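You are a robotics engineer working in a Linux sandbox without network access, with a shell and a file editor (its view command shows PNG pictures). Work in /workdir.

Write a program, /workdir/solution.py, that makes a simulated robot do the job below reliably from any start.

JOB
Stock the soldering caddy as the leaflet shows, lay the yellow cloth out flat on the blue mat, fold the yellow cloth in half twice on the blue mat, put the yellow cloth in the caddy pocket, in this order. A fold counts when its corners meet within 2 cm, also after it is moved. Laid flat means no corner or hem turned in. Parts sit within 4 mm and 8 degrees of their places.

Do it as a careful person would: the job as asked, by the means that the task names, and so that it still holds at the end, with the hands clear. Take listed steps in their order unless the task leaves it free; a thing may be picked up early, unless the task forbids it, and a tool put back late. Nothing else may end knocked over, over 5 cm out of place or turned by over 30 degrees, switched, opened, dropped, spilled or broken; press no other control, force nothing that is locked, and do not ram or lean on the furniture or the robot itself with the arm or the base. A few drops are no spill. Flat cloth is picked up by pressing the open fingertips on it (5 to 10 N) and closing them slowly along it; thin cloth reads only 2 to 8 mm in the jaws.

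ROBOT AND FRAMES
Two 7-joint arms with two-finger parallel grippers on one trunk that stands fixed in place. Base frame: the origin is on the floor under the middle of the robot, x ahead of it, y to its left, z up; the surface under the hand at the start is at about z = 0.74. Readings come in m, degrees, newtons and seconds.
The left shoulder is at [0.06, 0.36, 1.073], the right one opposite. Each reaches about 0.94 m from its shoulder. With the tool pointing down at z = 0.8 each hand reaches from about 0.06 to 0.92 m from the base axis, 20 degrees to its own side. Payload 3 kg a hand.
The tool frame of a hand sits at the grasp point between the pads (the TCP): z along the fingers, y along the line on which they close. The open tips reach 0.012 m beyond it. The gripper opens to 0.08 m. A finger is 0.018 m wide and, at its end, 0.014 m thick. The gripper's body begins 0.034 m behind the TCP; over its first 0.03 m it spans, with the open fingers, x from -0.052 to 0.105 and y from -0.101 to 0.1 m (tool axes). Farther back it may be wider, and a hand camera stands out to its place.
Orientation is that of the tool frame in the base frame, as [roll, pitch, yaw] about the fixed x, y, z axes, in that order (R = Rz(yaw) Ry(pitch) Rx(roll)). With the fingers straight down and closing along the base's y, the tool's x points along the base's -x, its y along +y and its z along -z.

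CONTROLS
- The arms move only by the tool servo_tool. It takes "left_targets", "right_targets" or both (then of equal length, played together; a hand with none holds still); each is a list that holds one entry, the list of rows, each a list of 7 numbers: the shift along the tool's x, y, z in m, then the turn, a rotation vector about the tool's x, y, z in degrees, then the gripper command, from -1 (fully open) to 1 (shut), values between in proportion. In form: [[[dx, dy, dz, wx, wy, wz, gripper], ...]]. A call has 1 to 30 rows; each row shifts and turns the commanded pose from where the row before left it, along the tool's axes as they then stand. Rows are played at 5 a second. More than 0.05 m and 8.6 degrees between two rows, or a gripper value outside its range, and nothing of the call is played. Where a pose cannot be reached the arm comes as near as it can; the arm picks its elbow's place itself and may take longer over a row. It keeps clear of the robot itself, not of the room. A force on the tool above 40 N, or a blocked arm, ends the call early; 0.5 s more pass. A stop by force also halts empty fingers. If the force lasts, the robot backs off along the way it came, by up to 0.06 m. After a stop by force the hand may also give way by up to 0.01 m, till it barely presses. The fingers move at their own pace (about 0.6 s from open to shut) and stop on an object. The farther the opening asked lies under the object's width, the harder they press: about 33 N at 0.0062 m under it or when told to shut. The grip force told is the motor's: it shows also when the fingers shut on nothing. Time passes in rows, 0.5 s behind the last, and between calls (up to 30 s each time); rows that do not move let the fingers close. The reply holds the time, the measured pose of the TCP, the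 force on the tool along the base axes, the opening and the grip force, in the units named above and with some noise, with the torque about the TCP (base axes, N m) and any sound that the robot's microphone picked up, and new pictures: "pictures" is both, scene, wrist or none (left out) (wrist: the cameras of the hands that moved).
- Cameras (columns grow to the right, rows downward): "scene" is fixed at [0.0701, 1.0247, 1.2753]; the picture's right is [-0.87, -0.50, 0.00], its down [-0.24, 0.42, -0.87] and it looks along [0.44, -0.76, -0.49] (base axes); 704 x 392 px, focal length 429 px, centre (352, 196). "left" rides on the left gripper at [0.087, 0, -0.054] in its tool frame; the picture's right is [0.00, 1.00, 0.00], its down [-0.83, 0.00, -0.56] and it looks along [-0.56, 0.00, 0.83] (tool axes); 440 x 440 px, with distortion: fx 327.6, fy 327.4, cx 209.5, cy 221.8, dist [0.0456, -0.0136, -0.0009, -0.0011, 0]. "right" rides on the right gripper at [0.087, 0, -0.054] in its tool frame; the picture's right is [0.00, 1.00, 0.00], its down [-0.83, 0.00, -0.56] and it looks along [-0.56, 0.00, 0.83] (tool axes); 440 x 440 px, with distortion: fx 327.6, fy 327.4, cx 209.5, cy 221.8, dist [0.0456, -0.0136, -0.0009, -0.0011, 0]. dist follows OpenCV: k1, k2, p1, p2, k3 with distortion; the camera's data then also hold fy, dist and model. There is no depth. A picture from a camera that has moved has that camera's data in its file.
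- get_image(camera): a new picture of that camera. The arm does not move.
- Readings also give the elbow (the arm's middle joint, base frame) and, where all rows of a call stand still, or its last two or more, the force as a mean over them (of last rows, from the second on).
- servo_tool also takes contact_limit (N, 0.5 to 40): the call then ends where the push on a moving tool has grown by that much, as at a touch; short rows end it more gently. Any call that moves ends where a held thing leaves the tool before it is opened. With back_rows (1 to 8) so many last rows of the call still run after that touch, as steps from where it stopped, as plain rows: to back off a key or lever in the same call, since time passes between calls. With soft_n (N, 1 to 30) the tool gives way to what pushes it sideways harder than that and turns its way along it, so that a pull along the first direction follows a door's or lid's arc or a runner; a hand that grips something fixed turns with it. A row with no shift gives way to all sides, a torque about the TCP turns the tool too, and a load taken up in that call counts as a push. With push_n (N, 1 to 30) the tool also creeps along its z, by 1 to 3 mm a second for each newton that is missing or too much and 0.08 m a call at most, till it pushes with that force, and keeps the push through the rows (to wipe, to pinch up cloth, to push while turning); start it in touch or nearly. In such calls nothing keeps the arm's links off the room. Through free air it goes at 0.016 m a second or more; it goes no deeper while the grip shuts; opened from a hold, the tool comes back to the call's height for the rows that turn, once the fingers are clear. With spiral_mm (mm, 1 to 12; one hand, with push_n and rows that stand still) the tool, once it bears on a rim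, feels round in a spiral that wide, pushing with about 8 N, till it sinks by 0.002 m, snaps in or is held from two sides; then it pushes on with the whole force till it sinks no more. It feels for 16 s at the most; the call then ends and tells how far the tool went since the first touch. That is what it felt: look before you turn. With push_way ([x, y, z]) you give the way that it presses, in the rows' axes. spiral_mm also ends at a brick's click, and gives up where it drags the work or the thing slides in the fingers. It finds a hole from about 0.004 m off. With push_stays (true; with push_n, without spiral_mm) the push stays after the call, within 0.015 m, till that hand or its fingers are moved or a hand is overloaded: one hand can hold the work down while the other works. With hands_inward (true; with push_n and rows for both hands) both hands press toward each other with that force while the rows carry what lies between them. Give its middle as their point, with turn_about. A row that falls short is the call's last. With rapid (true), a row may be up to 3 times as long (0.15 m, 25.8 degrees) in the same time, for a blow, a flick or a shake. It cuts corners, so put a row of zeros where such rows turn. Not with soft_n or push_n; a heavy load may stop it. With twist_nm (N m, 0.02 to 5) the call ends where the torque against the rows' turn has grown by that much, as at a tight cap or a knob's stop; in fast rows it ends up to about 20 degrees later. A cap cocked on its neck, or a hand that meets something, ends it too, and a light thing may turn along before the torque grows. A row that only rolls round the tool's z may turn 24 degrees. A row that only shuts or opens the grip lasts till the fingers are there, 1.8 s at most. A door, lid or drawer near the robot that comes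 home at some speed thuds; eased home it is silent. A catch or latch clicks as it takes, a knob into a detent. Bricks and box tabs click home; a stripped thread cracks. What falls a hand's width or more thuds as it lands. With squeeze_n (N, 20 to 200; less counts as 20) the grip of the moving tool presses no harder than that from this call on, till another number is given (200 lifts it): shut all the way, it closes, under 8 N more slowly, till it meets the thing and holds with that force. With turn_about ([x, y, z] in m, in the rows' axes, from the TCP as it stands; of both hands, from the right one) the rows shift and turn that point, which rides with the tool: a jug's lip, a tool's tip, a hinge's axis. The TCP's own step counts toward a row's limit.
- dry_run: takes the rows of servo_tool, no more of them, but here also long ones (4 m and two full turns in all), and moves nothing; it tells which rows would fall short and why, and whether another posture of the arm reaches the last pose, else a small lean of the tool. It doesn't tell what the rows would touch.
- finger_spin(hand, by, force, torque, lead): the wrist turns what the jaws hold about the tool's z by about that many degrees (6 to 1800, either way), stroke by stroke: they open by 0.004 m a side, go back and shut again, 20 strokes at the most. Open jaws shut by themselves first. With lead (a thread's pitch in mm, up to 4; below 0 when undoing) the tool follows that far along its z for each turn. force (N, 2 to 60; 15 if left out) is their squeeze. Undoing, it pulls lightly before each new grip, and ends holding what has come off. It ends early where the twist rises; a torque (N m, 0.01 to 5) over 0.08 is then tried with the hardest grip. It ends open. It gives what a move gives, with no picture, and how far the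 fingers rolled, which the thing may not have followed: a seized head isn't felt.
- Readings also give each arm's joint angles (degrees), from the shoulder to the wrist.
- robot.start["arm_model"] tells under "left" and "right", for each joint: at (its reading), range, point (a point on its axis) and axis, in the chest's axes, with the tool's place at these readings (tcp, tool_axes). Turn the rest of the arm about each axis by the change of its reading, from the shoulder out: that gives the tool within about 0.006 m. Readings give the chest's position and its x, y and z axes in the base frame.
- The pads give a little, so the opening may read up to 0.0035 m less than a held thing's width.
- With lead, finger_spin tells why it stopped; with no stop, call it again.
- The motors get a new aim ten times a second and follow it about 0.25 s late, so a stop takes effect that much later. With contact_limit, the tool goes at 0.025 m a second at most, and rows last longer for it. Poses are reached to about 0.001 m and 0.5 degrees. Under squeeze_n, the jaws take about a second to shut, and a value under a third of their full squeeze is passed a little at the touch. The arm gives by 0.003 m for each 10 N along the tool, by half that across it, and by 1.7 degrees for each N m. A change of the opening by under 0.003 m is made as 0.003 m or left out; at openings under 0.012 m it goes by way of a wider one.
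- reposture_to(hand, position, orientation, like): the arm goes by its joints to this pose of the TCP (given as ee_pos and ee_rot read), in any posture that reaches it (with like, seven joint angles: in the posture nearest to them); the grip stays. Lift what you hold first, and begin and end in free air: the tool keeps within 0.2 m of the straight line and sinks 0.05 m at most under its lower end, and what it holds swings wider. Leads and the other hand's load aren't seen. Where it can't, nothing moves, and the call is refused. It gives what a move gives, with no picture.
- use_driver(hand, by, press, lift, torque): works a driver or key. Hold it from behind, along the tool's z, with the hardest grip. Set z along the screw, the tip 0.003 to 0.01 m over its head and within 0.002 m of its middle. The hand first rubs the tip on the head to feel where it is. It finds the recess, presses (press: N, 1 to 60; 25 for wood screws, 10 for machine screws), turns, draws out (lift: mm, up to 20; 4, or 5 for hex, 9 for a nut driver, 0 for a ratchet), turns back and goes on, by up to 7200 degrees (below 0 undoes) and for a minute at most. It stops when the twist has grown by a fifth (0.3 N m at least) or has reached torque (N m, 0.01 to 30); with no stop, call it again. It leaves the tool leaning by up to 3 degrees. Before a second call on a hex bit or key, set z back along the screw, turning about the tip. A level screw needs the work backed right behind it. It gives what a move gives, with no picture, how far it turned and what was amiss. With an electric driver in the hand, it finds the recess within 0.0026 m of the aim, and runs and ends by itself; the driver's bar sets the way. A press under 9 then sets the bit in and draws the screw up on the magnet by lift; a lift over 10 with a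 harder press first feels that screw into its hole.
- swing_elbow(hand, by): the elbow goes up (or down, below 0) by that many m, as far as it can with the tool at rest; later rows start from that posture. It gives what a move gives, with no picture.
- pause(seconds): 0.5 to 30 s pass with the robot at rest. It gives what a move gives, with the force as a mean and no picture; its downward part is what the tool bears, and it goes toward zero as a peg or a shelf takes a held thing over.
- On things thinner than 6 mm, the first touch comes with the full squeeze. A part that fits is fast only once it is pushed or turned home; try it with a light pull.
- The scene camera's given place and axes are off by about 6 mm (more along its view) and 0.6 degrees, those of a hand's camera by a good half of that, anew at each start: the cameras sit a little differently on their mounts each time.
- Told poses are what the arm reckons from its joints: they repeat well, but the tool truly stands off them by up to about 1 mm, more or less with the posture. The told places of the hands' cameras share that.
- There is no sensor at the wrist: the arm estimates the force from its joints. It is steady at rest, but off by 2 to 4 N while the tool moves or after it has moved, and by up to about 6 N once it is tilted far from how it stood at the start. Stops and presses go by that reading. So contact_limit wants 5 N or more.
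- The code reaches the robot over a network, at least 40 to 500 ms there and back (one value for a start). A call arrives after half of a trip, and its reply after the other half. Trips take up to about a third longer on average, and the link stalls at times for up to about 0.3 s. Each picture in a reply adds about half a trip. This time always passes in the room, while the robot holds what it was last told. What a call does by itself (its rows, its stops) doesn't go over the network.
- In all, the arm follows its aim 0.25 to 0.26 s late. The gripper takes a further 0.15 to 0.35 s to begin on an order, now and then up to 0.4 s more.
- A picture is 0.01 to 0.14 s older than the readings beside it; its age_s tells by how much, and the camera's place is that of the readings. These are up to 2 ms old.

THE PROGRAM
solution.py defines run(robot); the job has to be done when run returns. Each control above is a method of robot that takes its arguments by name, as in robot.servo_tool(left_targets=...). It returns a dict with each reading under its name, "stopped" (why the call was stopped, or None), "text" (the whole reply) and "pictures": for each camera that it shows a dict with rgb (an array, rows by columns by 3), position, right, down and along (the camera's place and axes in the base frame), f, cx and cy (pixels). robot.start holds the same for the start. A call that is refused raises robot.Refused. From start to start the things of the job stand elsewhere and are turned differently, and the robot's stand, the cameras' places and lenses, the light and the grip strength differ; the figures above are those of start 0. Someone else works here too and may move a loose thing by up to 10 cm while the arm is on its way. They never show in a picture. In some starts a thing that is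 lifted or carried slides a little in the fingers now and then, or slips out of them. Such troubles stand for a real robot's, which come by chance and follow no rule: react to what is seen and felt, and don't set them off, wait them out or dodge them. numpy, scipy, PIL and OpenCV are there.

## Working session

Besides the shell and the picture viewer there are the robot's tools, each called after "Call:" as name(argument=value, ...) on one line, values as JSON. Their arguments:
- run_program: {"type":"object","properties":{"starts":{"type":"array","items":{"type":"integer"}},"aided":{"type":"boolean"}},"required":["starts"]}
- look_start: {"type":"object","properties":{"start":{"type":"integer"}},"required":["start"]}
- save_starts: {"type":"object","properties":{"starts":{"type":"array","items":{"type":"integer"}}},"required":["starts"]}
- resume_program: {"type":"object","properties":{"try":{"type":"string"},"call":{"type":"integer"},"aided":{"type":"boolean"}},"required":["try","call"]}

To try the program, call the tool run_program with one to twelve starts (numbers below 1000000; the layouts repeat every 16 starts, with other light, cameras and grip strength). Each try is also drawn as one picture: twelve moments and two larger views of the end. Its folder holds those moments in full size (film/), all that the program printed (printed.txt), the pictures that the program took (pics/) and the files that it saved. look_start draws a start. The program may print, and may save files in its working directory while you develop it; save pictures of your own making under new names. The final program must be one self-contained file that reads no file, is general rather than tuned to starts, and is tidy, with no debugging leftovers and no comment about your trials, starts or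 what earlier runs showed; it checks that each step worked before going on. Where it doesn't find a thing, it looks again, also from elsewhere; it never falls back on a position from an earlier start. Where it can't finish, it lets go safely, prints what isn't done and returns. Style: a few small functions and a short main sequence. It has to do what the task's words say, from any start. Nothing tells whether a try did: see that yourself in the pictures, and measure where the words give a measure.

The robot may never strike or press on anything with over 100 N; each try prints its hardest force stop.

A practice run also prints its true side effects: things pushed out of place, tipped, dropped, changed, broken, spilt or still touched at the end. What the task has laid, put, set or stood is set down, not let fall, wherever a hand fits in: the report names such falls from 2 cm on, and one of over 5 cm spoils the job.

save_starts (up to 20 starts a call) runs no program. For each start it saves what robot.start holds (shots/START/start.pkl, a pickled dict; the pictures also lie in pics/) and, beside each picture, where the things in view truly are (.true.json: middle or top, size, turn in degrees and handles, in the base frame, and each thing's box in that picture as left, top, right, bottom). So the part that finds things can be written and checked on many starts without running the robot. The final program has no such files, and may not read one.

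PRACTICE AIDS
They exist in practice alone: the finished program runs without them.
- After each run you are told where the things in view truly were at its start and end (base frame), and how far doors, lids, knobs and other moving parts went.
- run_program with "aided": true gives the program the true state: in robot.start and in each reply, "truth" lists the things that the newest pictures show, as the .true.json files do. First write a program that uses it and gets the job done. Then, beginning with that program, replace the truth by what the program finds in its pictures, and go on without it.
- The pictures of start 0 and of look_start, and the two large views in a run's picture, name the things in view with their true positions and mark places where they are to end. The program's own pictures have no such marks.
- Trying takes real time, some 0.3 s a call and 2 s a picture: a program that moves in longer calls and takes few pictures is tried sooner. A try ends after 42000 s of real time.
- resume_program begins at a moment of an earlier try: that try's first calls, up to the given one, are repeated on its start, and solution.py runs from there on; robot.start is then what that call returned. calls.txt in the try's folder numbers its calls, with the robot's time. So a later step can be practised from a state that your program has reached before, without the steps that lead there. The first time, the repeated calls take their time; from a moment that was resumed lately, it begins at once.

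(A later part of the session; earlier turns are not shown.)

```bash
cd /workdir && cat src/a_core.py src/b_view.py
```

```text
import itertools

import cv2
import numpy as np
from scipy import ndimage
from scipy.optimize import least_squares
from scipy.spatial import ConvexHull
from scipy.spatial.transform import Rotation

HANDS = ("left", "right")
SHOULDER = {"left": np.array([0.06, 0.36, 1.073]), "right": np.array([0.06, -0.36, 1.073])}
LENS = np.array([0.087, 0.0, -0.054])
UP = np.array([0.0, 0.0, 1.0])
DOWN = np.diag([-1.0, 1.0, -1.0])
MAT = 0.74


class Unfinished(Exception):
    """The job can't be taken any further."""


# ---------------------------------------------------------------- geometry

def unit(v):
    return np.asarray(v, float) / max(np.linalg.norm(v), 1e-12)


def norm(v):
    return np.linalg.norm(v, axis=-1)


def turn(axis, degrees):
    return Rotation.from_rotvec(unit(axis) * degrees, degrees=True).as_matrix()


def swing(a, b):
    """The least turn that takes one unit vector to another."""
    return turn(np.cross(a, b), np.degrees(np.arctan2(norm(np.cross(a, b)), a @ b)))


def heading(v):
    return np.degrees(np.arctan2(v[1], v[0]))


def toward(degrees):
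    return np.array([np.cos(np.radians(degrees)), np.sin(np.radians(degrees))])


def across(v):
    """The level vector a quarter turn to the left of v."""
    return np.array([-v[1], v[0]])


def nearest(angle, to, period=360):
    return to + (angle - to + period / 2) % period - period / 2


def above(xy, height):
    return np.array([xy[0], xy[1], MAT + height])


def compose(a, b):
    """A pose given in the axes of another; a pose is a place and axes."""
    return a[0] + a[1] @ b[0], a[1] @ b[1]


def inverse(pose):
    return -pose[0] @ pose[1], pose[1].T


def shifted(pose, x):
    return pose[0] + x[:3], Rotation.from_rotvec(x[3:]).as_matrix() @ pose[1]


def placed(points, pose):
    return pose[0] + points @ pose[1].T


def raised(pose, by):
    return pose[0] + UP * by, pose[1]


def angle_between(R, S):
    return np.degrees(Rotation.from_matrix(S.T @ R).magnitude())


def tool(yaw=0.0, pitch=0.0):
    """Fingers down and turned by yaw; a pitch above 0 swings the tips to the camera's side."""
    return turn(UP, yaw) @ turn([0, 1, 0], pitch) @ DOWN


def leaned(R, way, degrees):
    """R with the fingertips swung toward a level direction."""
    return turn([way[1], -way[0], 0], degrees) @ R


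def easy_yaw(hand, p):
    """The yaw at which the last wrist joint is in the middle of its range."""
    return heading(p[:2] - SHOULDER[hand][:2]) + (-45 if hand == "left" else 45)


def reach_left(hand, p, R=DOWN):
    """How far inside the arm's reach a pose lies (below 0: outside)."""
    wrist = p - 0.21 * R[:, 2] - SHOULDER[hand]
    return min(0.718 - np.hypot(norm(wrist[:2]) - 0.088, wrist[2]), norm(wrist[:2]) - 0.315)


def in_reach(hand, p, R):
    """The pose, leaned as little as the arm needs to get there."""
    out = unit(p[:2] - SHOULDER[hand][:2])
    tries = (leaned(R, out, lean) for lean in sorted(range(-40, 42, 2), key=abs))
    return p, next((S for S in tries if reach_left(hand, p, S) > 0.004), R)


def tip_depth(R, opening):
    """How far the fingertips reach below the TCP."""
    return abs(R[2]) @ [0.009, opening / 2 + 0.014, 0.012]


def box(low, high):
    return np.array(list(itertools.product(*zip(low, high))), float)


def circle(radius, z):
    return np.c_[toward(np.arange(0, 360, 10)).T * radius, np.full(36, z)]


def fingers(opening):
    """The corners of both fingers in the tool's axes."""
    side = [(0, 0.012), (0.014, 0.012), (0.027, -0.016), (0.027, -0.034), (0, -0.034)]
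    return np.array([[(x, s * (opening / 2 + y), z) for y, z in side for x in (-0.01, 0.01)] for s in (1, -1)])


PALM = [box((-0.023, -0.102, -0.045), (0.023, 0.102, -0.034)), box((-0.03, -0.102, -0.11), (0.03, 0.102, -0.045)),
        box((-0.052, -0.017, -0.088), (0, 0.017, -0.046)), box((0, -0.016, -0.085), (0.116, 0.016, -0.048)),
        np.r_[circle(0.05, -0.27)[::3], circle(0.05, -0.1)[::3]]]


def forearm(hand, p, R):
    """Where the elbow and the wrist are when the elbow is up."""
    shoulder, z = SHOULDER[hand], R[:, 2]
    top = p - 0.21 * z
    wrist = top - 0.088 * unit(top - shoulder - (top - shoulder) @ z * z)
    way, far = unit(wrist - shoulder), norm(wrist - shoulder)
    part = (far ** 2 + 0.327 ** 2 - 0.393 ** 2) / (2 * far)
    return shoulder + part * way + np.sqrt(max(0.327 ** 2 - part ** 2, 0)) * unit(UP - way[2] * way), wrist


def wrist_bend(hand, p, R):
    """The angle between forearm and tool; the wrist flails where it is small."""
    elbow, wrist = forearm(hand, p, R)
    return np.degrees(np.arccos(unit(wrist - elbow) @ R[:, 2]))


def arm_balls(hand, p, R):
    """Balls (middles, radii) that cover the forearm and the hand."""
    body = np.array([[0, 0, -0.21], [0, 0, -0.15], [0, 0.07, -0.07], [0, -0.07, -0.07], [-0.02, 0, -0.07], [0.095, 0, -0.067]])
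    return np.r_[np.linspace(*forearm(hand, p, R), 7), placed(body, (p, R))], np.array([0.06] * 8 + [0.05, 0.032, 0.032, 0.032, 0.022])


def arms_apart(left, right):
    """The clearance between the arms at two poses."""
    (a, r), (b, s) = arm_balls("left", *left), arm_balls("right", *right)
    return (norm(a[:, None] - b) - r[:, None] - s).min()


# ---------------------------------------------------------------- moving

def split(hand, p, R):
    """A pose as place, lean and yaw, in which straight paths stay clear of the wrist's limits."""
    axis = np.cross(-UP, R[:, 2])
    lean = unit(axis) * np.degrees(np.arctan2(norm(axis), -R[2, 2]))
    flat = Rotation.from_rotvec(-lean, degrees=True).as_matrix() @ R @ DOWN
    return np.r_[p, lean[:2], nearest(heading(flat[:, 0]), easy_yaw(hand, p))]


def join(a):
    return a[:3], Rotation.from_rotvec([a[3], a[4], 0], degrees=True).as_matrix() @ tool(a[5])


class Rig:
    """The robot, moved by poses in the base frame."""

    def __init__(self, robot):
        self.robot, self.now = robot, robot.start
        self.opening = {hand: min(self.width(hand), 0.08) for hand in HANDS}
        self.mount = {hand: np.zeros(6) for hand in HANDS}
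        self.keep_off = lambda p, R: p

    def pose(self, hand):
        angles = self.now[hand + "_ee_rot"]
        return np.array(self.now[hand + "_ee_pos"]), Rotation.from_euler("xyz", angles, degrees=True).as_matrix()

    def width(self, hand):
        return self.now[hand + "_grip_width"]

    def view(self, hand):
        reply = self.robot.get_image(camera=hand)
        note_truth(reply)  #DEV
        p, R = self.pose(hand)
        return View(reply["pictures"][hand], self.mount[hand], p + fingers(self.width(hand)) @ R.T)

    def rows(self, hand, track):
        (p, R), rows = self.pose(hand), []
        for q, S, opening in track:
            spin = Rotation.from_matrix(R.T @ S).as_rotvec(degrees=True)
            rows.append([float(v) for v in (*R.T @ (q - p), *spin, np.clip(1 - opening / 0.04, -1, 1))])
            p, R = q, S
        return [rows]

    def rows_done(self, tracks):
        """How far a call for both hands got; it ends at a row that falls short."""
        off = sum(np.array([norm(p - self.pose(h)[0]) + angle_between(R, self.pose(h)[1]) / 1000 for p, R, _ in track[:30]])
                  for h, track in tracks.items())
        if off[-1] > 0.012: log("  ENDED", self.now["t"], len(off) - np.argmin(off[::-1]), len(off), off.min())  #DEV
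        return len(off) - (np.argmin(off[::-1]) if off[-1] > 0.012 else 0)

    def play(self, tracks, **options):
        """Plays one (place, axes, opening) per row and hand; tells why it was stopped, if it was."""
        for call in range(10):
            if not all(self.is_at(h, *track[0][:2], 0.0499, 8.5) for h, track in tracks.items()):
                bridge = self.steps({h: track[:1] for h, track in tracks.items()}, 0.2)
                tracks = {h: [*bridge[h], *track[1:]] for h, track in tracks.items()}
                log("  LAG", self.now["t"], len(bridge[next(iter(bridge))]))  #DEV
            self.now = self.robot.servo_tool(**{h + "_targets": self.rows(h, track[:30]) for h, track in tracks.items()}, **options)
            done = self.rows_done(tracks) if len(tracks) > 1 and not self.now["stopped"] and "push_n" not in options else 30
            self.opening.update({h: track[:done][-1][2] for h, track in tracks.items()})
            tracks = {h: track[done:] for h, track in tracks.items()}
            note_truth(self.now)  #DEV
            if self.now["stopped"]: log("  STOP", self.now["t"], self.now["stopped"][:150])  #DEV
            if self.now["stopped"] or not any(tracks.values()):
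                break
        return self.now["stopped"]

    def steps(self, ways, speed):
        """Rows through each hand's goals (place, axes or None[, opening]), the hands keeping step."""
        at = {h: np.r_[split(h, *self.pose(h)), self.opening[h]] for h in ways}
        tracks = {h: [] for h in ways}
        for goals in zip(*ways.values()):
            to = {h: np.r_[np.r_[g[0], at[h][3:6]] if g[1] is None else split(h, *g[:2]), g[2] if g[2:] else at[h][6]]
                  for h, g in zip(ways, goals)}
            steps = max(max(norm((to[h] - at[h])[:3]) * 5 / speed, norm((to[h] - at[h])[3:6]) / 7 - 0.01, 1) for h in ways)
            for s, h in itertools.product(np.linspace(0, 1, int(np.ceil(steps)) + 1)[1:], ways):
                a = at[h] + s * (to[h] - at[h])
                tracks[h].append((*join(a), a[6]))
            at = to
        return tracks

    def tracks(self, ways, speed):
        """The steps through the goals, bent round what is in the way."""
        return self.steps({h: [(self.keep_off(p, R), R, opening) for p, R, opening in track]
                           for h, track in self.steps(ways, speed).items()}, 0.245)

    def move(self, ways, speed=0.2, **options):
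        return self.play(self.tracks(ways, speed), **options)

    def is_at(self, hand, p, R, gap=0.003, degrees=1.5):
        q, S = self.pose(hand)
        return norm(q - p) < gap and angle_between(R, S) < degrees

    def go(self, ways, speed=0.24):
        """Moves through free air and makes up for what fell short; tells whether the hands got there."""
        ends = {h: [track[-1]] for h, track in self.tracks(ways, speed).items()}
        for attempt in range(3):
            if self.move(ends if attempt else ways, speed):
                return False
            if all(self.is_at(h, *ends[h][0][:2]) for h in ends):
                return True
            log("  SHORT", self.now["t"], {h: np.round(split(h, *self.pose(h)) - split(h, *ends[h][0][:2]), 3).tolist() for h in ends})  #DEV
        return False

    def can_reach(self, ways):
        """Whether the arms get through the goals, each other and their own limits counted."""
        tracks = {h: track[(len(track) - 1) % 4::4] for h, track in self.tracks(ways, 0.24).items()}
        try:
            text = self.robot.dry_run(**{h + "_targets": self.rows(h, track[-30:]) for h, track in tracks.items()})["text"]
        except self.robot.Refused as why:
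            log("  REFUSED", why)  #DEV
            return False
        if "every row is in reach" not in text: log("  dry", text[:400].replace("\n", " "))  #DEV
        return "every row is in reach" in text

    def unwind(self, hand, goal=None):
        """Brings an elbow that has swung aside back up, or a stuck arm to its goal; the hand must be in free air."""
        angles, (p, R) = self.now[hand + "_joint angles"], goal or self.pose(hand)
        if abs(angles[2]) < 25 and (abs(angles[4]) < 25 or R[2, 2] > -0.95) and self.is_at(hand, p, R, 0.02, 8):
            return
        side, out = 1 if hand == "right" else -1, heading(p[:2] - SHOULDER[hand][:2])
        like = [side * out, 0, 0, 120, 0, 60, side * (out - split(hand, p, R)[5])]
        try:
            self.now = self.robot.reposture_to(hand=hand, position=p.tolist(), like=[float(a) for a in like],
                                               orientation=Rotation.from_matrix(R).as_euler("xyz", degrees=True).tolist())
            log("  unwind", hand, angles, self.now[hand + "_joint angles"])  #DEV
        except self.robot.Refused as why:
            log("  unwind refused", why)  #DEV
            pass

    def travel(self, hand, p, R):
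        """Takes the empty hand to a pose high over the bench, keeping it off its shoulder."""
        here, out = self.pose(hand)[0], self.pose(hand)[0] - SHOULDER[hand]
        clear = here + np.r_[unit(out[:2]) * max(0.42 - norm(out[:2]), 0), max(MAT + 0.16 - here[2], 0)]
        self.go({hand: [(clear, None)] * bool(norm(clear - here) > 0.01) + [(p, R, 0.08)]})
        self.unwind(hand, (p, R))

    def lift(self, hands, height):
        """Takes the hands straight up to at least this height over the mat."""
        self.move({h: [(np.maximum(self.pose(h)[0], [-9, -9, MAT + height]), None)] for h in hands})


# ---------------------------------------------------------------- seeing

class View:
    """A hand camera's picture; mount corrects the camera's told place (shift and turn, in its own axes)."""

    def __init__(self, shot, mount, fingers=()):
        self.shot, self.fingers = shot, fingers
        self.rgb = cv2.GaussianBlur(shot["rgb"].astype(np.float32), (0, 0), 0.6)
        self.K = np.array([[shot["f"], 0, shot["cx"]], [0, shot.get("fy", shot["f"]), shot["cy"]], [0, 0, 1]])
        self.dist = np.array(shot.get("dist", np.zeros(5)), float)
        self.aim(mount)

    def aim(self, mount):
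        told = np.c_[self.shot["right"], self.shot["down"], self.shot["along"]]
        self.R = (Rotation.from_matrix(told) * Rotation.from_rotvec(mount[3:])).as_matrix()
        self.at = self.shot["position"] + told @ mount[:3]

    def pixels(self, points):
        c = (points - self.at) @ self.R
        x, y = (np.clip(c[..., i] / np.maximum(c[..., 2], 1e-6), -1.5, 1.5) for i in (0, 1))
        k1, k2, p1, p2, _ = self.dist
        r2 = x * x + y * y
        gain = 1 + r2 * (k1 + k2 * r2)
        u = x * gain + 2 * p1 * x * y + p2 * (r2 + 2 * x * x)
        v = y * gain + p1 * (r2 + 2 * y * y) + 2 * p2 * x * y
        return np.stack([u * self.K[0, 0] + self.K[0, 2], v * self.K[1, 1] + self.K[1, 2]], -1)

    def on_level(self, pixels, z):
        flat = cv2.undistortPoints(np.array(pixels, float).reshape(-1, 1, 2), self.K, self.dist)[:, 0]
        rays = np.c_[flat, np.ones(len(flat))] @ self.R.T
        return self.at + rays * ((z - self.at[2]) / rays[:, 2:])

    def scale(self, point):
        """Pixels a metre at a point."""
        return self.K[0, 0] / max((point - self.at) @ self.R[:, 2], 0.05)

    def covered_by(self, solids, wider=0):
        """The pixels behind convex solids, each given by its corners."""
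        mask = np.zeros(self.rgb.shape[:2], np.uint8)
        for corners in solids:
            cv2.fillConvexPoly(mask, cv2.convexHull(np.int32(self.pixels(corners) * 16)), 1, shift=4)
        return cv2.dilate(mask, np.ones((2 * wider + 1,) * 2)) > 0


def camera_at(place, yaw=0.0, pitch=34.0):
    """The tool pose that puts the hand's camera at a place; at the usual pitch it looks straight down."""
    R = tool(yaw, pitch)
    return place - R @ LENS, R


def sample(image, pixels, outside=0.0):
    """An image's values at an array of pixels."""
    image, places = np.float32(image), np.float32(pixels).reshape(-1, pixels.shape[-2], 2)
    values = cv2.remap(image, places, None, cv2.INTER_LINEAR, borderValue=(outside,) * 3)
    return values.reshape(pixels.shape[:-1] + image.shape[2:])


def blurred(mask, sigma):
    return cv2.GaussianBlur(np.float32(mask), (0, 0), sigma)


def yellow(view):
    r, g, b = view.rgb.transpose(2, 0, 1)
    return (np.minimum(r, g) - b > 0.35 * r + 4) & (g > 0.62 * r) & (r > 0.9 * g)


def blue(view):
    r, g, b = view.rgb.transpose(2, 0, 1)
    return (b > 1.15 * r + 3) & (g > r)


def outline(view, solids):
    """Points round the silhouette of convex solids, with their outward normals in the picture."""
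    points, normals = [], []
    for corners in solids:
        pixels = view.pixels(corners)
        hull = cv2.convexHull(np.float32(pixels), returnPoints=False)[:, 0]
        hull = np.r_[hull, hull[0]]
        sides = np.diff(pixels[hull], axis=0)
        along = np.r_[0, np.cumsum(norm(sides))]
        steps = np.linspace(0, along[-1], int(min(along[-1] / 3, 90)) + 3)[1:-1]
        points.append(np.stack([np.interp(steps, along, c) for c in corners[hull].T], 1))
        sides = sides[np.searchsorted(along, steps) - 1]
        normals.append(sides[:, ::-1] * [1, -1] / norm(sides)[:, None])
    points, normals = np.vstack(points), np.vstack(normals)
    outer = sample(view.covered_by(solids), view.pixels(points) + 2 * normals) < 0.5
    return points[outer], normals[outer]


def edges(view, inside, solids, reach):
    """Where the picture has the solids' outline: its points, their true pixels, the normals and weights."""
    points, normals = outline(view, solids)
    if len(points):
        seen = ~np.isnan(sample(inside, view.pixels(points), np.nan))
        points, normals = points[seen], normals[seen]
    if not len(points):
        return points, normals, normals, np.zeros(0)
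    steps, start = np.arange(-reach - 2, reach + 2.1, 0.5), view.pixels(points)
    lines = start[:, None] + normals[:, None] * steps[:, None]
    rgb, inside, steps = sample(view.rgb, lines), sample(inside, lines, np.nan), steps[4:-4]
    gate = np.nan_to_num(np.clip(inside[:, :-8] - inside[:, 8:], 0, 1))
    sharp = norm(rgb[:, 5:-3] - rgb[:, 3:-5]) * gate
    best = steps[np.argmax(sharp * np.exp(-(steps / reach) ** 2 / 2), 1)]
    peak = (sharp * (abs(steps - best[:, None]) < 1.6)) ** 3 + 1e-9
    shifts = peak @ steps / peak.sum(1)
    return points, start + normals * shifts[:, None], normals, np.clip(peak.max(1) ** (1 / 3) / 15 - 0.15, 0, 1)


def misfit(view, points, pixels, normals, weights):
    return ((view.pixels(points) - pixels) * normals).sum(1) * weights


def best_fit(misfits, x, reach):
    """The numbers (in units of how far they may be off) that leave the least misfit, stray edges aside."""
    soft = max(reach / 5, 0.4)
    return least_squares(lambda x: np.r_[np.arcsinh(np.concatenate(misfits(x)) / soft) * soft, x], x, max_nfev=8, diff_step=None).x
```

```bash
cd /workdir && cat src/c_parts.py src/d_find.py src/d_bench.py
```

```text
# ---------------------------------------------------------------- the parts and the caddy

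BOARD, HOLE_FLOOR, CADDY_TOP = 0.75, 0.754, 0.772


class Part:
    """A part with its hole and colours. Its own axes have z toward its top and a box's wide side along x.

    A round part is given by (height, radius) pairs from its foot up, a box by its size, a lid by its height, all in mm.
    """

    def __init__(self, name, hole, colours, profile=None, size=None, lid=0):
        self.name, self.hole, self.colours, self.is_box = name, np.array(hole) / 1000, colours, profile is None
        self.size = np.array(size or [2 * profile[0][1]] * 2 + [profile[-1][0]]) / 1000
        self.pose, self.seated, self.sure, self.views, self.missed_at = None, False, 0, [], np.zeros(3)
        self.lid, half = lid / 1000, self.size / 2
        if self.is_box:
            self.solids, self.shoulder = [box(-half, half)], half[2]
        else:
            rims = [circle(r / 1000, z / 1000 - half[2]) for z, r in profile]
            self.solids, self.shoulder = [np.r_[a, b] for a, b in zip(rims, rims[1:]) if b[0, 2] > a[0, 2]], rims[1][0, 2]

    def at(self, pose=None):
        p, R = pose or self.pose
        return [p + corners @ R.T for corners in self.solids]

    def depth(self, R):
        """How far the part reaches below its middle."""
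        return -(np.vstack(self.solids) @ R[2]).min()

    def tilt(self):
        return np.degrees(np.arccos(np.clip(self.pose[1][2, 2], -1, 1)))


def leaflet_parts():
    """The parts in the order of the leaflet's steps; colours are multiples of the board's grey."""
    return [
        Part("swab box", (78, -31), [(1.64, 1.09, 1.2), (0.61, 0.31, 0.4)], size=(42, 24, 76)),
        Part("cleaner bottle", (78, 31), [(2.44, 2.26, 2.1), (1.39, 1.31, 1.0)], [(0, 20), (74.5, 20), (79, 11), (92, 11)]),
        Part("flux bottle", (26, -31), [(1.25, 0.66, 0.07), (1.27, 0.86, 0.46)], [(0, 14), (54, 14), (58, 8), (66, 8), (66, 4), (81, 1)]),
        Part("solder tube", (26, 31), [(0.1, 0.42, 0.95), (0.41, 0.65, 1.22)], [(0, 10), (78, 10)], lid=8),
        Part("braid box", (-22, -31), [(0.25, 0.18, 0.23), (0.05, 0.02, 0.03)], size=(48, 18, 52)),
        Part("mask bottle", (-22, 31), [(0.49, 0.17, 0.74), (0.88, 0.58, 1.09)], [(0, 12), (48, 12), (52, 7), (60, 7), (60, 3.5), (72, 1)]),
        Part("tinner pot", (-74, 31), [(1.1, 0.2, 0.1), (1.73, 0.71, 0.66)], [(0, 22.5), (35, 22.5)], lid=8),
        Part("paste jar", (-74, -31), [(0.15, 0.84, 0.34), (0.58, 0.9, 0.6)], [(0, 17), (44, 17)], lid=10),
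    ]


BACKGROUNDS = [(0.63, 0.79, 0.8), (0.52, 0.66, 0.64), (0.5, 0.83, 0.94), (0.23, 0.49, 0.62), (0.08, 0.19, 0.26), (0.65, 0.71, 0.42), (1.7, 1.36, 0.2)]


def hole_rim(part, wider):
    """The outline of a part's hole, or of the ring round it, in the caddy's axes."""
    x, y = part.size[1::-1] / 2 + 0.001 + wider
    return np.r_[part.hole, 0] + (box((-x, -y, 0), (x, y, 0))[::2] if part.is_box else circle(x, 0))


def dark_rims(parts):
    """The outlines of the dark patches on the caddy's top; the first two rings are too pale to count."""
    return [hole_rim(part, 0.003 * (i > 1)) for i, part in enumerate(parts)]


def find_caddy(view, parts):
    """The caddy's pose, roughly, from the pattern of its holes; None if it isn't in the picture."""
    step, best = 0.003, (0.45, None)
    centre = view.on_level([view.K[:2, 2]], CADDY_TOP)[0]
    grid = centre + np.mgrid[-0.3:0.3:step, -0.3:0.3:step, 0:1][..., 0].transpose(1, 2, 0)
    top = sample(view.rgb.min(2), view.pixels(grid))
    for yaw in range(-180, 180, 5):
        R, pattern = turn(UP, yaw), np.full((85, 85), 0.5, np.float32)
        for rim, shade in zip([box((-0.106, -0.065, 0), (0.106, 0.065, 0))] + dark_rims(parts), [1.0] + [0.0] * 8):
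            cv2.fillConvexPoly(pattern, cv2.convexHull(np.int32(((rim @ R.T)[:, 1::-1] / step + 42) * 16)), shade, shift=4)
        _, score, _, (column, row) = cv2.minMaxLoc(cv2.matchTemplate(top, pattern, cv2.TM_CCOEFF_NORMED))
        if score > best[0]:
            best = score, (grid[row + 42, column + 42], R)
    log("  caddy", best[0])  #DEV
    return best[1]


def fit_caddy(views, parts, caddy, mount, freedom, reaches):
    """The caddy's pose and the camera's mount that bring the rings of the empty holes into line with the pictures."""
    rims = [rim for rim, part in zip(dark_rims(parts), parts) if not part.seated]
    solids = [solid for part in parts if part.pose for solid in part.at()]
    darks = [np.where(v.covered_by([*v.fingers, *solids], 4), np.nan, -v.rgb.min(2) / 100) for v in views]
    x = np.zeros(12)

    def misfits(x):
        p, R = shifted(caddy, (x * freedom)[:6])
        for view in views:
            view.aim(mount + (x * freedom)[6:])
        return [misfit(v, p + (points - now[0]) @ now[1] @ R.T, *rest) * v.scale(p) / 2000 for v, (points, *rest) in zip(views, marks)]

    for reach in reaches:
        now = shifted(caddy, (x * freedom)[:6])
        marks = [edges(v, dark, [now[0] + rim @ now[1].T for rim in rims], reach) for v, dark in zip(views, darks)]
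        x = best_fit(misfits, x, reach)
        misfits(x)
    fit_caddy.last = marks, misfits(x)  #DEV
    return shifted(caddy, (x * freedom)[:6]), mount + (x * freedom)[6:]
# ---------------------------------------------------------------- finding the parts

def tints(rgb):
    r, g, b = np.moveaxis(np.float32(rgb), -1, 0)
    total = r + g + b + 0.6
    return np.stack([(r - b) / total, 0.6 * (2 * g - r - b) / total, 0.13 * np.log(total)], -1)


def classify(view, parts, grey):
    """Notes for each pixel the name of the part whose colour it has."""
    names, colours = zip(*[(part.name, c) for part in parts for c in part.colours], *[("", c) for c in BACKGROUNDS])
    known = tints(colours)
    nearest_colour = np.argmax(tints(view.rgb / grey) @ known.T - (known ** 2).sum(1) / 2, -1)
    nearest_colour[np.median(view.rgb, 2) > 243] = names.index("cleaner bottle")
    view.masks = {name: np.isin(nearest_colour, [i for i, n in enumerate(names) if n == name]) for name in set(names)}
    return view


def likeness(view, part, others):
    """1 where the picture has the part's colour, 0 where it has not, and nan where something may hide the part."""
    nearer = [o for o in others if o.pose and o is not part and (not part.pose or norm(o.pose[0] - view.at) < norm(part.pose[0] - view.at))]
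    gap = np.ones((int(0.021 * view.scale(part.pose[0] if part.pose else above(view.at, 0))) | 1,) * 2)
    own = cv2.morphologyEx(np.uint8(view.masks[part.name]), cv2.MORPH_CLOSE, gap) > 0
    hidden = view.covered_by(view.fingers, 2) | view.covered_by([s for o in nearer for s in o.at()], 1) & ~own
    return np.where(hidden, np.nan, blurred(own, 0.7))


def likely_places(views, likes, part, around):
    """The few places where the pictures agree on a patch of the part's colour and size."""
    grid = np.mgrid[-0.2:0.3:0.006, -0.3:0.48:0.006, 0.755:0.81:0.017].transpose(1, 2, 3, 0) + [*around[:2], 0]
    votes = 0
    for view, like in zip(views, likes):
        sigma, like = 0.25 * part.size.mean() * view.scale(around), np.nan_to_num(like)
        votes = votes + np.sqrt(sample(np.maximum(blurred(like, sigma) - 0.8 * blurred(like, 2.5 * sigma), 0), view.pixels(grid)))
    votes = votes.max(2)
    peaks = (votes * (votes == ndimage.maximum_filter(votes, 15))).ravel()
    return [grid[:, :, 0].reshape(-1, 3)[i] for i in np.argsort(-peaks)[:4] if peaks[i] > 0.6 * peaks.max()]


def attitudes(part):
    """The ways in which a part can stand or lie."""
    rests = [np.eye(3), turn([1, 0, 0], 90)] + [turn([0, 1, 0], 90)] * part.is_box
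    even = part.is_box or len(part.solids) == 1
    yaws = range(0, 180 if even else 360, 15)
    return [turn(UP, yaw) @ R for i, R in enumerate(rests) for yaw in (yaws if i or part.is_box else [0])]


def match(view, like, solids, middle, shifts):
    """How well the solids, shifted in several ways, fill a patch of their colour and leave none round them."""
    inner = view.covered_by(solids)
    x, y, w, h = cv2.boundingRect(np.uint8(inner))
    if not w:
        return np.zeros(len(shifts))
    inner = np.pad(np.uint8(inner[y:y + h, x:x + w]), 5)
    rim = cv2.dilate(inner, np.ones((11, 11))) - cv2.dilate(inner, np.ones((3, 3)))
    patch = np.pad(like, 45, constant_values=np.nan)[y:y + h + 90, x:x + w + 90]
    scores = cv2.matchTemplate(np.float32(np.nan_to_num(patch - 0.4)), np.float32(inner), cv2.TM_CCORR)
    scores -= 0.6 * cv2.matchTemplate(np.float32(np.nan_to_num(patch)), np.float32(rim), cv2.TM_CCORR)
    return sample(scores, view.pixels(middle + shifts) - view.pixels(middle) + 40) / view.scale(middle) ** 2


def rough_poses(views, likes, part, place):
    """The part's two likeliest poses near a place."""
    shifts, found = np.mgrid[-0.024:0.025:0.003, -0.024:0.025:0.003, 0:0.036:0.005].reshape(3, -1).T, []
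    for R in attitudes(part):
        p = above(place, part.depth(R))
        scores = sum(match(view, like, part.at((p, R)), p, shifts) for view, like in zip(views, likes))
        found.append((scores.max(), (p + shifts[np.argmax(scores)], R)))
    return [pose for _, pose in sorted(found, key=lambda pair: -pair[0])[:2]]


def refine(views, likes, part, pose, freedom, reaches, axes=np.eye(3)):
    """The pose, changed along and about the axes as far as freedom lets it, that fits the part's outline to the pictures."""
    x = np.zeros(6)

    def moved(x):
        p, R = shifted(pose, ((x * freedom).reshape(2, 3) @ axes.T).ravel())
        return p, R if part.is_box else swing(pose[1][:, 2], R[:, 2]) @ pose[1]

    def misfits(x):
        p, R = moved(x)
        return [misfit(v, p + (points - now[0]) @ now[1] @ R.T, *rest) for v, (points, *rest) in zip(views, marks)]

    for reach in reaches:
        now = moved(x)
        marks = [edges(view, like, part.at(now), reach) for view, like in zip(views, likes)]
        x = best_fit(misfits, x, reach)
    weights = np.concatenate([mark[3] for mark in marks])
    return moved(x), (weights * np.exp(-(np.concatenate(misfits(x)) / (weights + 1e-6)) ** 2)).sum() / max(len(weights), 30 * len(views))


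def at_rest(part, pose):
    """The nearest pose in which the part has a face or its side level on the mat, the board or the caddy."""
    p, R = pose
    axis = R[:, np.argmax(abs(R[2]))] if part.is_box else R[:, 2] if abs(R[2, 2]) > 0.7 else unit(UP - R[2, 2] * R[:, 2])
    R = swing(axis * np.sign(axis[2]), UP) @ R
    level = min((MAT, BOARD, CADDY_TOP), key=lambda z: abs(z + part.depth(R) - p[2]))
    return np.r_[p[:2], level + part.depth(R)], R


ANY_WAY = np.array([0.02, 0.02, 0.02, 0.4, 0.4, 0.4])
ON_THE_LEVEL = np.array([0.02, 0.02, 0, 0, 0, 0.4])


def settle(views, likes, part, pose):
    """The best fit near a rough pose: level, unless the pictures clearly show the part tilted."""
    free = refine(views, likes, part, pose, ANY_WAY, (8, 6, 4, 3, 2))
    level = refine(views, likes, part, at_rest(part, pose), ON_THE_LEVEL, (6, 3, 2))
    return max((free[0], free[1] - 0.08), level, refine(views, likes, part, at_rest(part, free[0]), ON_THE_LEVEL, (3, 2)), key=lambda fit: fit[1])


def locate(views, part, others, caddy):
    """Finds a part's pose in several pictures, on the caddy only if it is nowhere else."""
    part.pose, part.sure, body = None, 0, placed(box((-0.122, -0.285, -0.022), (0.122, 0.082, 0)), caddy)
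    likes, fits = [likeness(view, part, others) for view in views], [(None, 0.25)]
    for searched in ([np.where(v.covered_by([body]), np.nan, like) for v, like in zip(views, likes)], likes):
        fits += [settle(views, likes, part, pose) for place in likely_places(views, searched, part, caddy[0])
                 for pose in rough_poses(views, searched, part, place)]
        pose, support = max(fits, key=lambda fit: fit[1])
        if support > 0.4:
            break
    locate.fits = fits[1:]  #DEV
    part.pose = pose
    return support  #DEV


def top_mark(view, like, part, pose):
    """How clearly a picture shows a box's label or a lid's seam where this pose has it."""
    eye, (wide, deep, tall) = (view.at - pose[0]) @ pose[1], part.size
    if part.is_box:
        spots = np.array([[(x * wide, np.sign(eye[1]) * deep / 2, z * tall) for x in np.linspace(-0.35, 0.35, 15)] for z in (0.2, 0.27, -0.2, -0.27)])
        shades = sample(view.rgb[..., 1] + 0 * like, view.pixels(placed(spots, pose)), np.nan) + 20
        return np.nan_to_num(np.log(shades[:2].sum(0) / shades[2:].sum(0))).mean() * max(abs(unit(eye)[1]) - 0.2, 0) / 3
    spots = np.array([circle(wide / 2, tall / 2 - part.lid + z) for z in np.arange(-0.0025, 0.0026, 0.0005)])
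    facing = spots[0, :, :2] @ unit(eye[:2]) > wide / 3
    shades = sample(view.rgb.max(2) + 0 * like, view.pixels(placed(spots[:, facing], pose)), np.nan) + 1
    return np.median(np.nan_to_num((shades[:-4] + shades[4:]) / 2 / shades[2:-2] - 1), 1).max()


def find_top(views, likes, part):
    """Turns the pose of a box or can end for end, as its label or lid tells; in doubt it is taken to be upright."""
    turns = (0, 180, 90, 270)[:4 if part.is_box and part.size[2] < 1.2 * part.size[0] else 2]
    if part.is_box or part.lid:
        poses = [(part.pose[0], part.pose[1] @ turn([0, 1, 0], a)) for a in turns]
        marks = np.array([sum(top_mark(*seen, part, pose) for seen in zip(views, likes)) + 0.03 * pose[1][2, 2] for pose in poses])
        if views: log("  top", part.name, marks.round(3), part.sure)  #DEV
        marks[0] += part.sure
        part.pose, part.sure = poses[np.argmax(marks)], np.diff(np.sort(marks))[-1]
# ---------------------------------------------------------------- the bench

CELL = 0.002
LEVELS = MAT + 0.0001 + np.r_[np.arange(0, 0.11, 0.002), np.arange(0.11, 0.28, 0.01)]
FIXTURES = [box((-0.135, -0.285, -0.032), (0.135, 0.215, -0.022)), box((-0.106, -0.271, -0.03), (0.106, 0.065, -0.018)),
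            box((-0.122, -0.285, -0.03), (0.122, -0.27, -0.012)), box((-0.122, 0.06, -0.03), (0.122, 0.082, -0.012)),
            box((-0.106, -0.064, -0.02), (0.106, 0.065, 0)), box((-0.106, -0.271, -0.02), (0.106, -0.264, 0)),
            box((-0.106, -0.271, -0.02), (-0.1, 0, 0)), box((0.1, -0.271, -0.02), (0.106, 0, 0)),
            box((-0.2, -0.82, -0.032), (0.3, -0.775, 0.015))]
SHELF = np.array([0.25, 0.11, 0.285])


class Bench:
    """Where the caddy and the parts are, and where the mat has been seen to be free."""

    def __init__(self, caddy, parts, views):
        self.caddy, self.parts = caddy, parts
        board = placed(np.mgrid[-0.12:0.12:0.005, 0.085:0.205:0.005, -0.022:-0.021].reshape(3, -1).T, caddy)
        self.grey = np.nanmedian(np.vstack([sample(view.rgb, view.pixels(board), np.nan) for view in views]), 0)
        self.grid = np.mgrid[-0.36:0.46:CELL, -0.8:0.66:CELL, 0:1][..., 0].transpose(1, 2, 0) + above(caddy[0], 0)
        self.free = self.grid[..., 0] < caddy[0][0] + np.where(self.grid[..., 1] < caddy[0][1] - 0.66, 0.28, 0.15)
        self.corner, self.pocket = placed(np.array([[-0.185, -0.285, 0], [0, -0.164, 0]]), caddy)[:, :2]

    def note(self, view):
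        self.free |= sample((blue(view) | yellow(view)) & ~view.covered_by(view.fingers, 3), view.pixels(self.grid)) > 0.5
        return classify(view, self.parts, self.grey)

    def cells(self, points):
        return (points[..., :2] - self.grid[0, 0, :2]) / CELL

    def footprint(self, corners):
        mask = np.zeros(self.free.shape, np.uint8)
        return cv2.fillConvexPoly(mask, cv2.convexHull(np.int32(self.cells(corners)[:, ::-1] * 16)), 1, shift=4) > 0

    def solids(self, but=()):
        return [solid for part in self.parts if part.pose and part not in but for solid in part.at()]

    def heights(self, solids):
        """The height of everything on the bench; what is not known behind the board is taken to rise like the leaflet."""
        for solid in solids:
            self.free |= cv2.dilate(np.uint8(self.footprint(solid)), np.ones((7, 7))) > 0
        patches = ndimage.label(self.free)[0]
        heights = MAT + np.clip(2.7 * CELL * (cv2.distanceTransform(np.uint8(patches != patches[0, 0]), cv2.DIST_L2, 5) - 1), 0, 0.265)
        for solid in [placed(corners, self.caddy) for corners in FIXTURES] + solids:
            faces, under = ConvexHull(solid).equations, self.footprint(solid)
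            faces = faces[faces[:, 2] > 0.05]
            heights[under] = np.maximum(heights[under], ((self.grid[under][:, :2] @ faces[:, :2].T + faces[:, 3]) / -faces[:, 2]).min(1))
        return heights

    def under_shelf(self, pose):
        """Whether the hand keeps clear of the wall shelf behind the board."""
        return not (placed(placed(PALM_SKIN, pose), inverse(self.caddy)) > SHELF).all(1).any()

    def seat(self, part, yaw):
        return compose(self.caddy, (np.r_[part.hole, HOLE_FLOOR - CADDY_TOP + part.size[2] / 2], turn(UP, yaw)))


def skin(solids, step):
    """Points all over the faces of convex solids."""
    weights = np.array([(a, b, 40 - a - b) for a in range(41) for b in range(41 - a)]) / 40
    points = np.vstack([weights @ corners[face] for corners in solids for face in ConvexHull(corners).simplices])
    return points[np.unique(np.round(points / step), axis=0, return_index=True)[1]]


PALM_SKIN = skin(PALM, 0.008)
FINGER_SKIN = skin([box((-0.009, 0, -0.008), (0.009, 0.014, 0.012)), box((-0.0105, 0.005, -0.034), (0.0105, 0.027, -0.008))], 0.003)


class Terrain:
    """The room that the bench leaves to a hand that comes straight down."""

    def __init__(self, bench, solids):
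        self.bench, self.heights = bench, bench.heights(solids)
        gaps = [cv2.distanceTransform(np.uint8(self.heights < z), cv2.DIST_L2, 5) * CELL for z in LEVELS]
        self.gaps = np.array([0 * gaps[0]] + gaps, np.float32)

    def cell(self, points):
        return tuple(np.clip(np.int32(self.bench.cells(points) + 0.5), 0, np.array(self.heights.shape) - 1).T)

    def room(self, points):
        """The level distance from each point to anything that is as high."""
        return self.gaps[(np.searchsorted(LEVELS, points[:, 2]), *self.cell(points))] - CELL / 2

    def room_for_hand(self, pose, opening):
        finger = FINGER_SKIN + [0, opening / 2, 0]
        return min(self.room(placed(np.r_[finger, finger * [1, -1, 1]], raised(pose, -0.001))).min(),
                   self.room(placed(PALM_SKIN, raised(pose, -0.003))).min() - 0.005)

    def keep_off(self, p, R):
        """The place, drawn back as far as it takes to keep the gripper's body off the things on the bench."""
        places, palm = p + np.arange(0, 0.3, 0.005)[:, None] * [-1, 0, 0.3], PALM_SKIN @ R.T - 0.003 * UP
        q = next((q for q in places if self.room(q + palm).min() > 0), p)  #DEV
        if norm(q - p) > 0.001 and p[2] < MAT + 0.06: log("  KEPT OFF", p, q - p)  #DEV
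        return next((q for q in places if self.room(q + palm).min() > 0), p)
```

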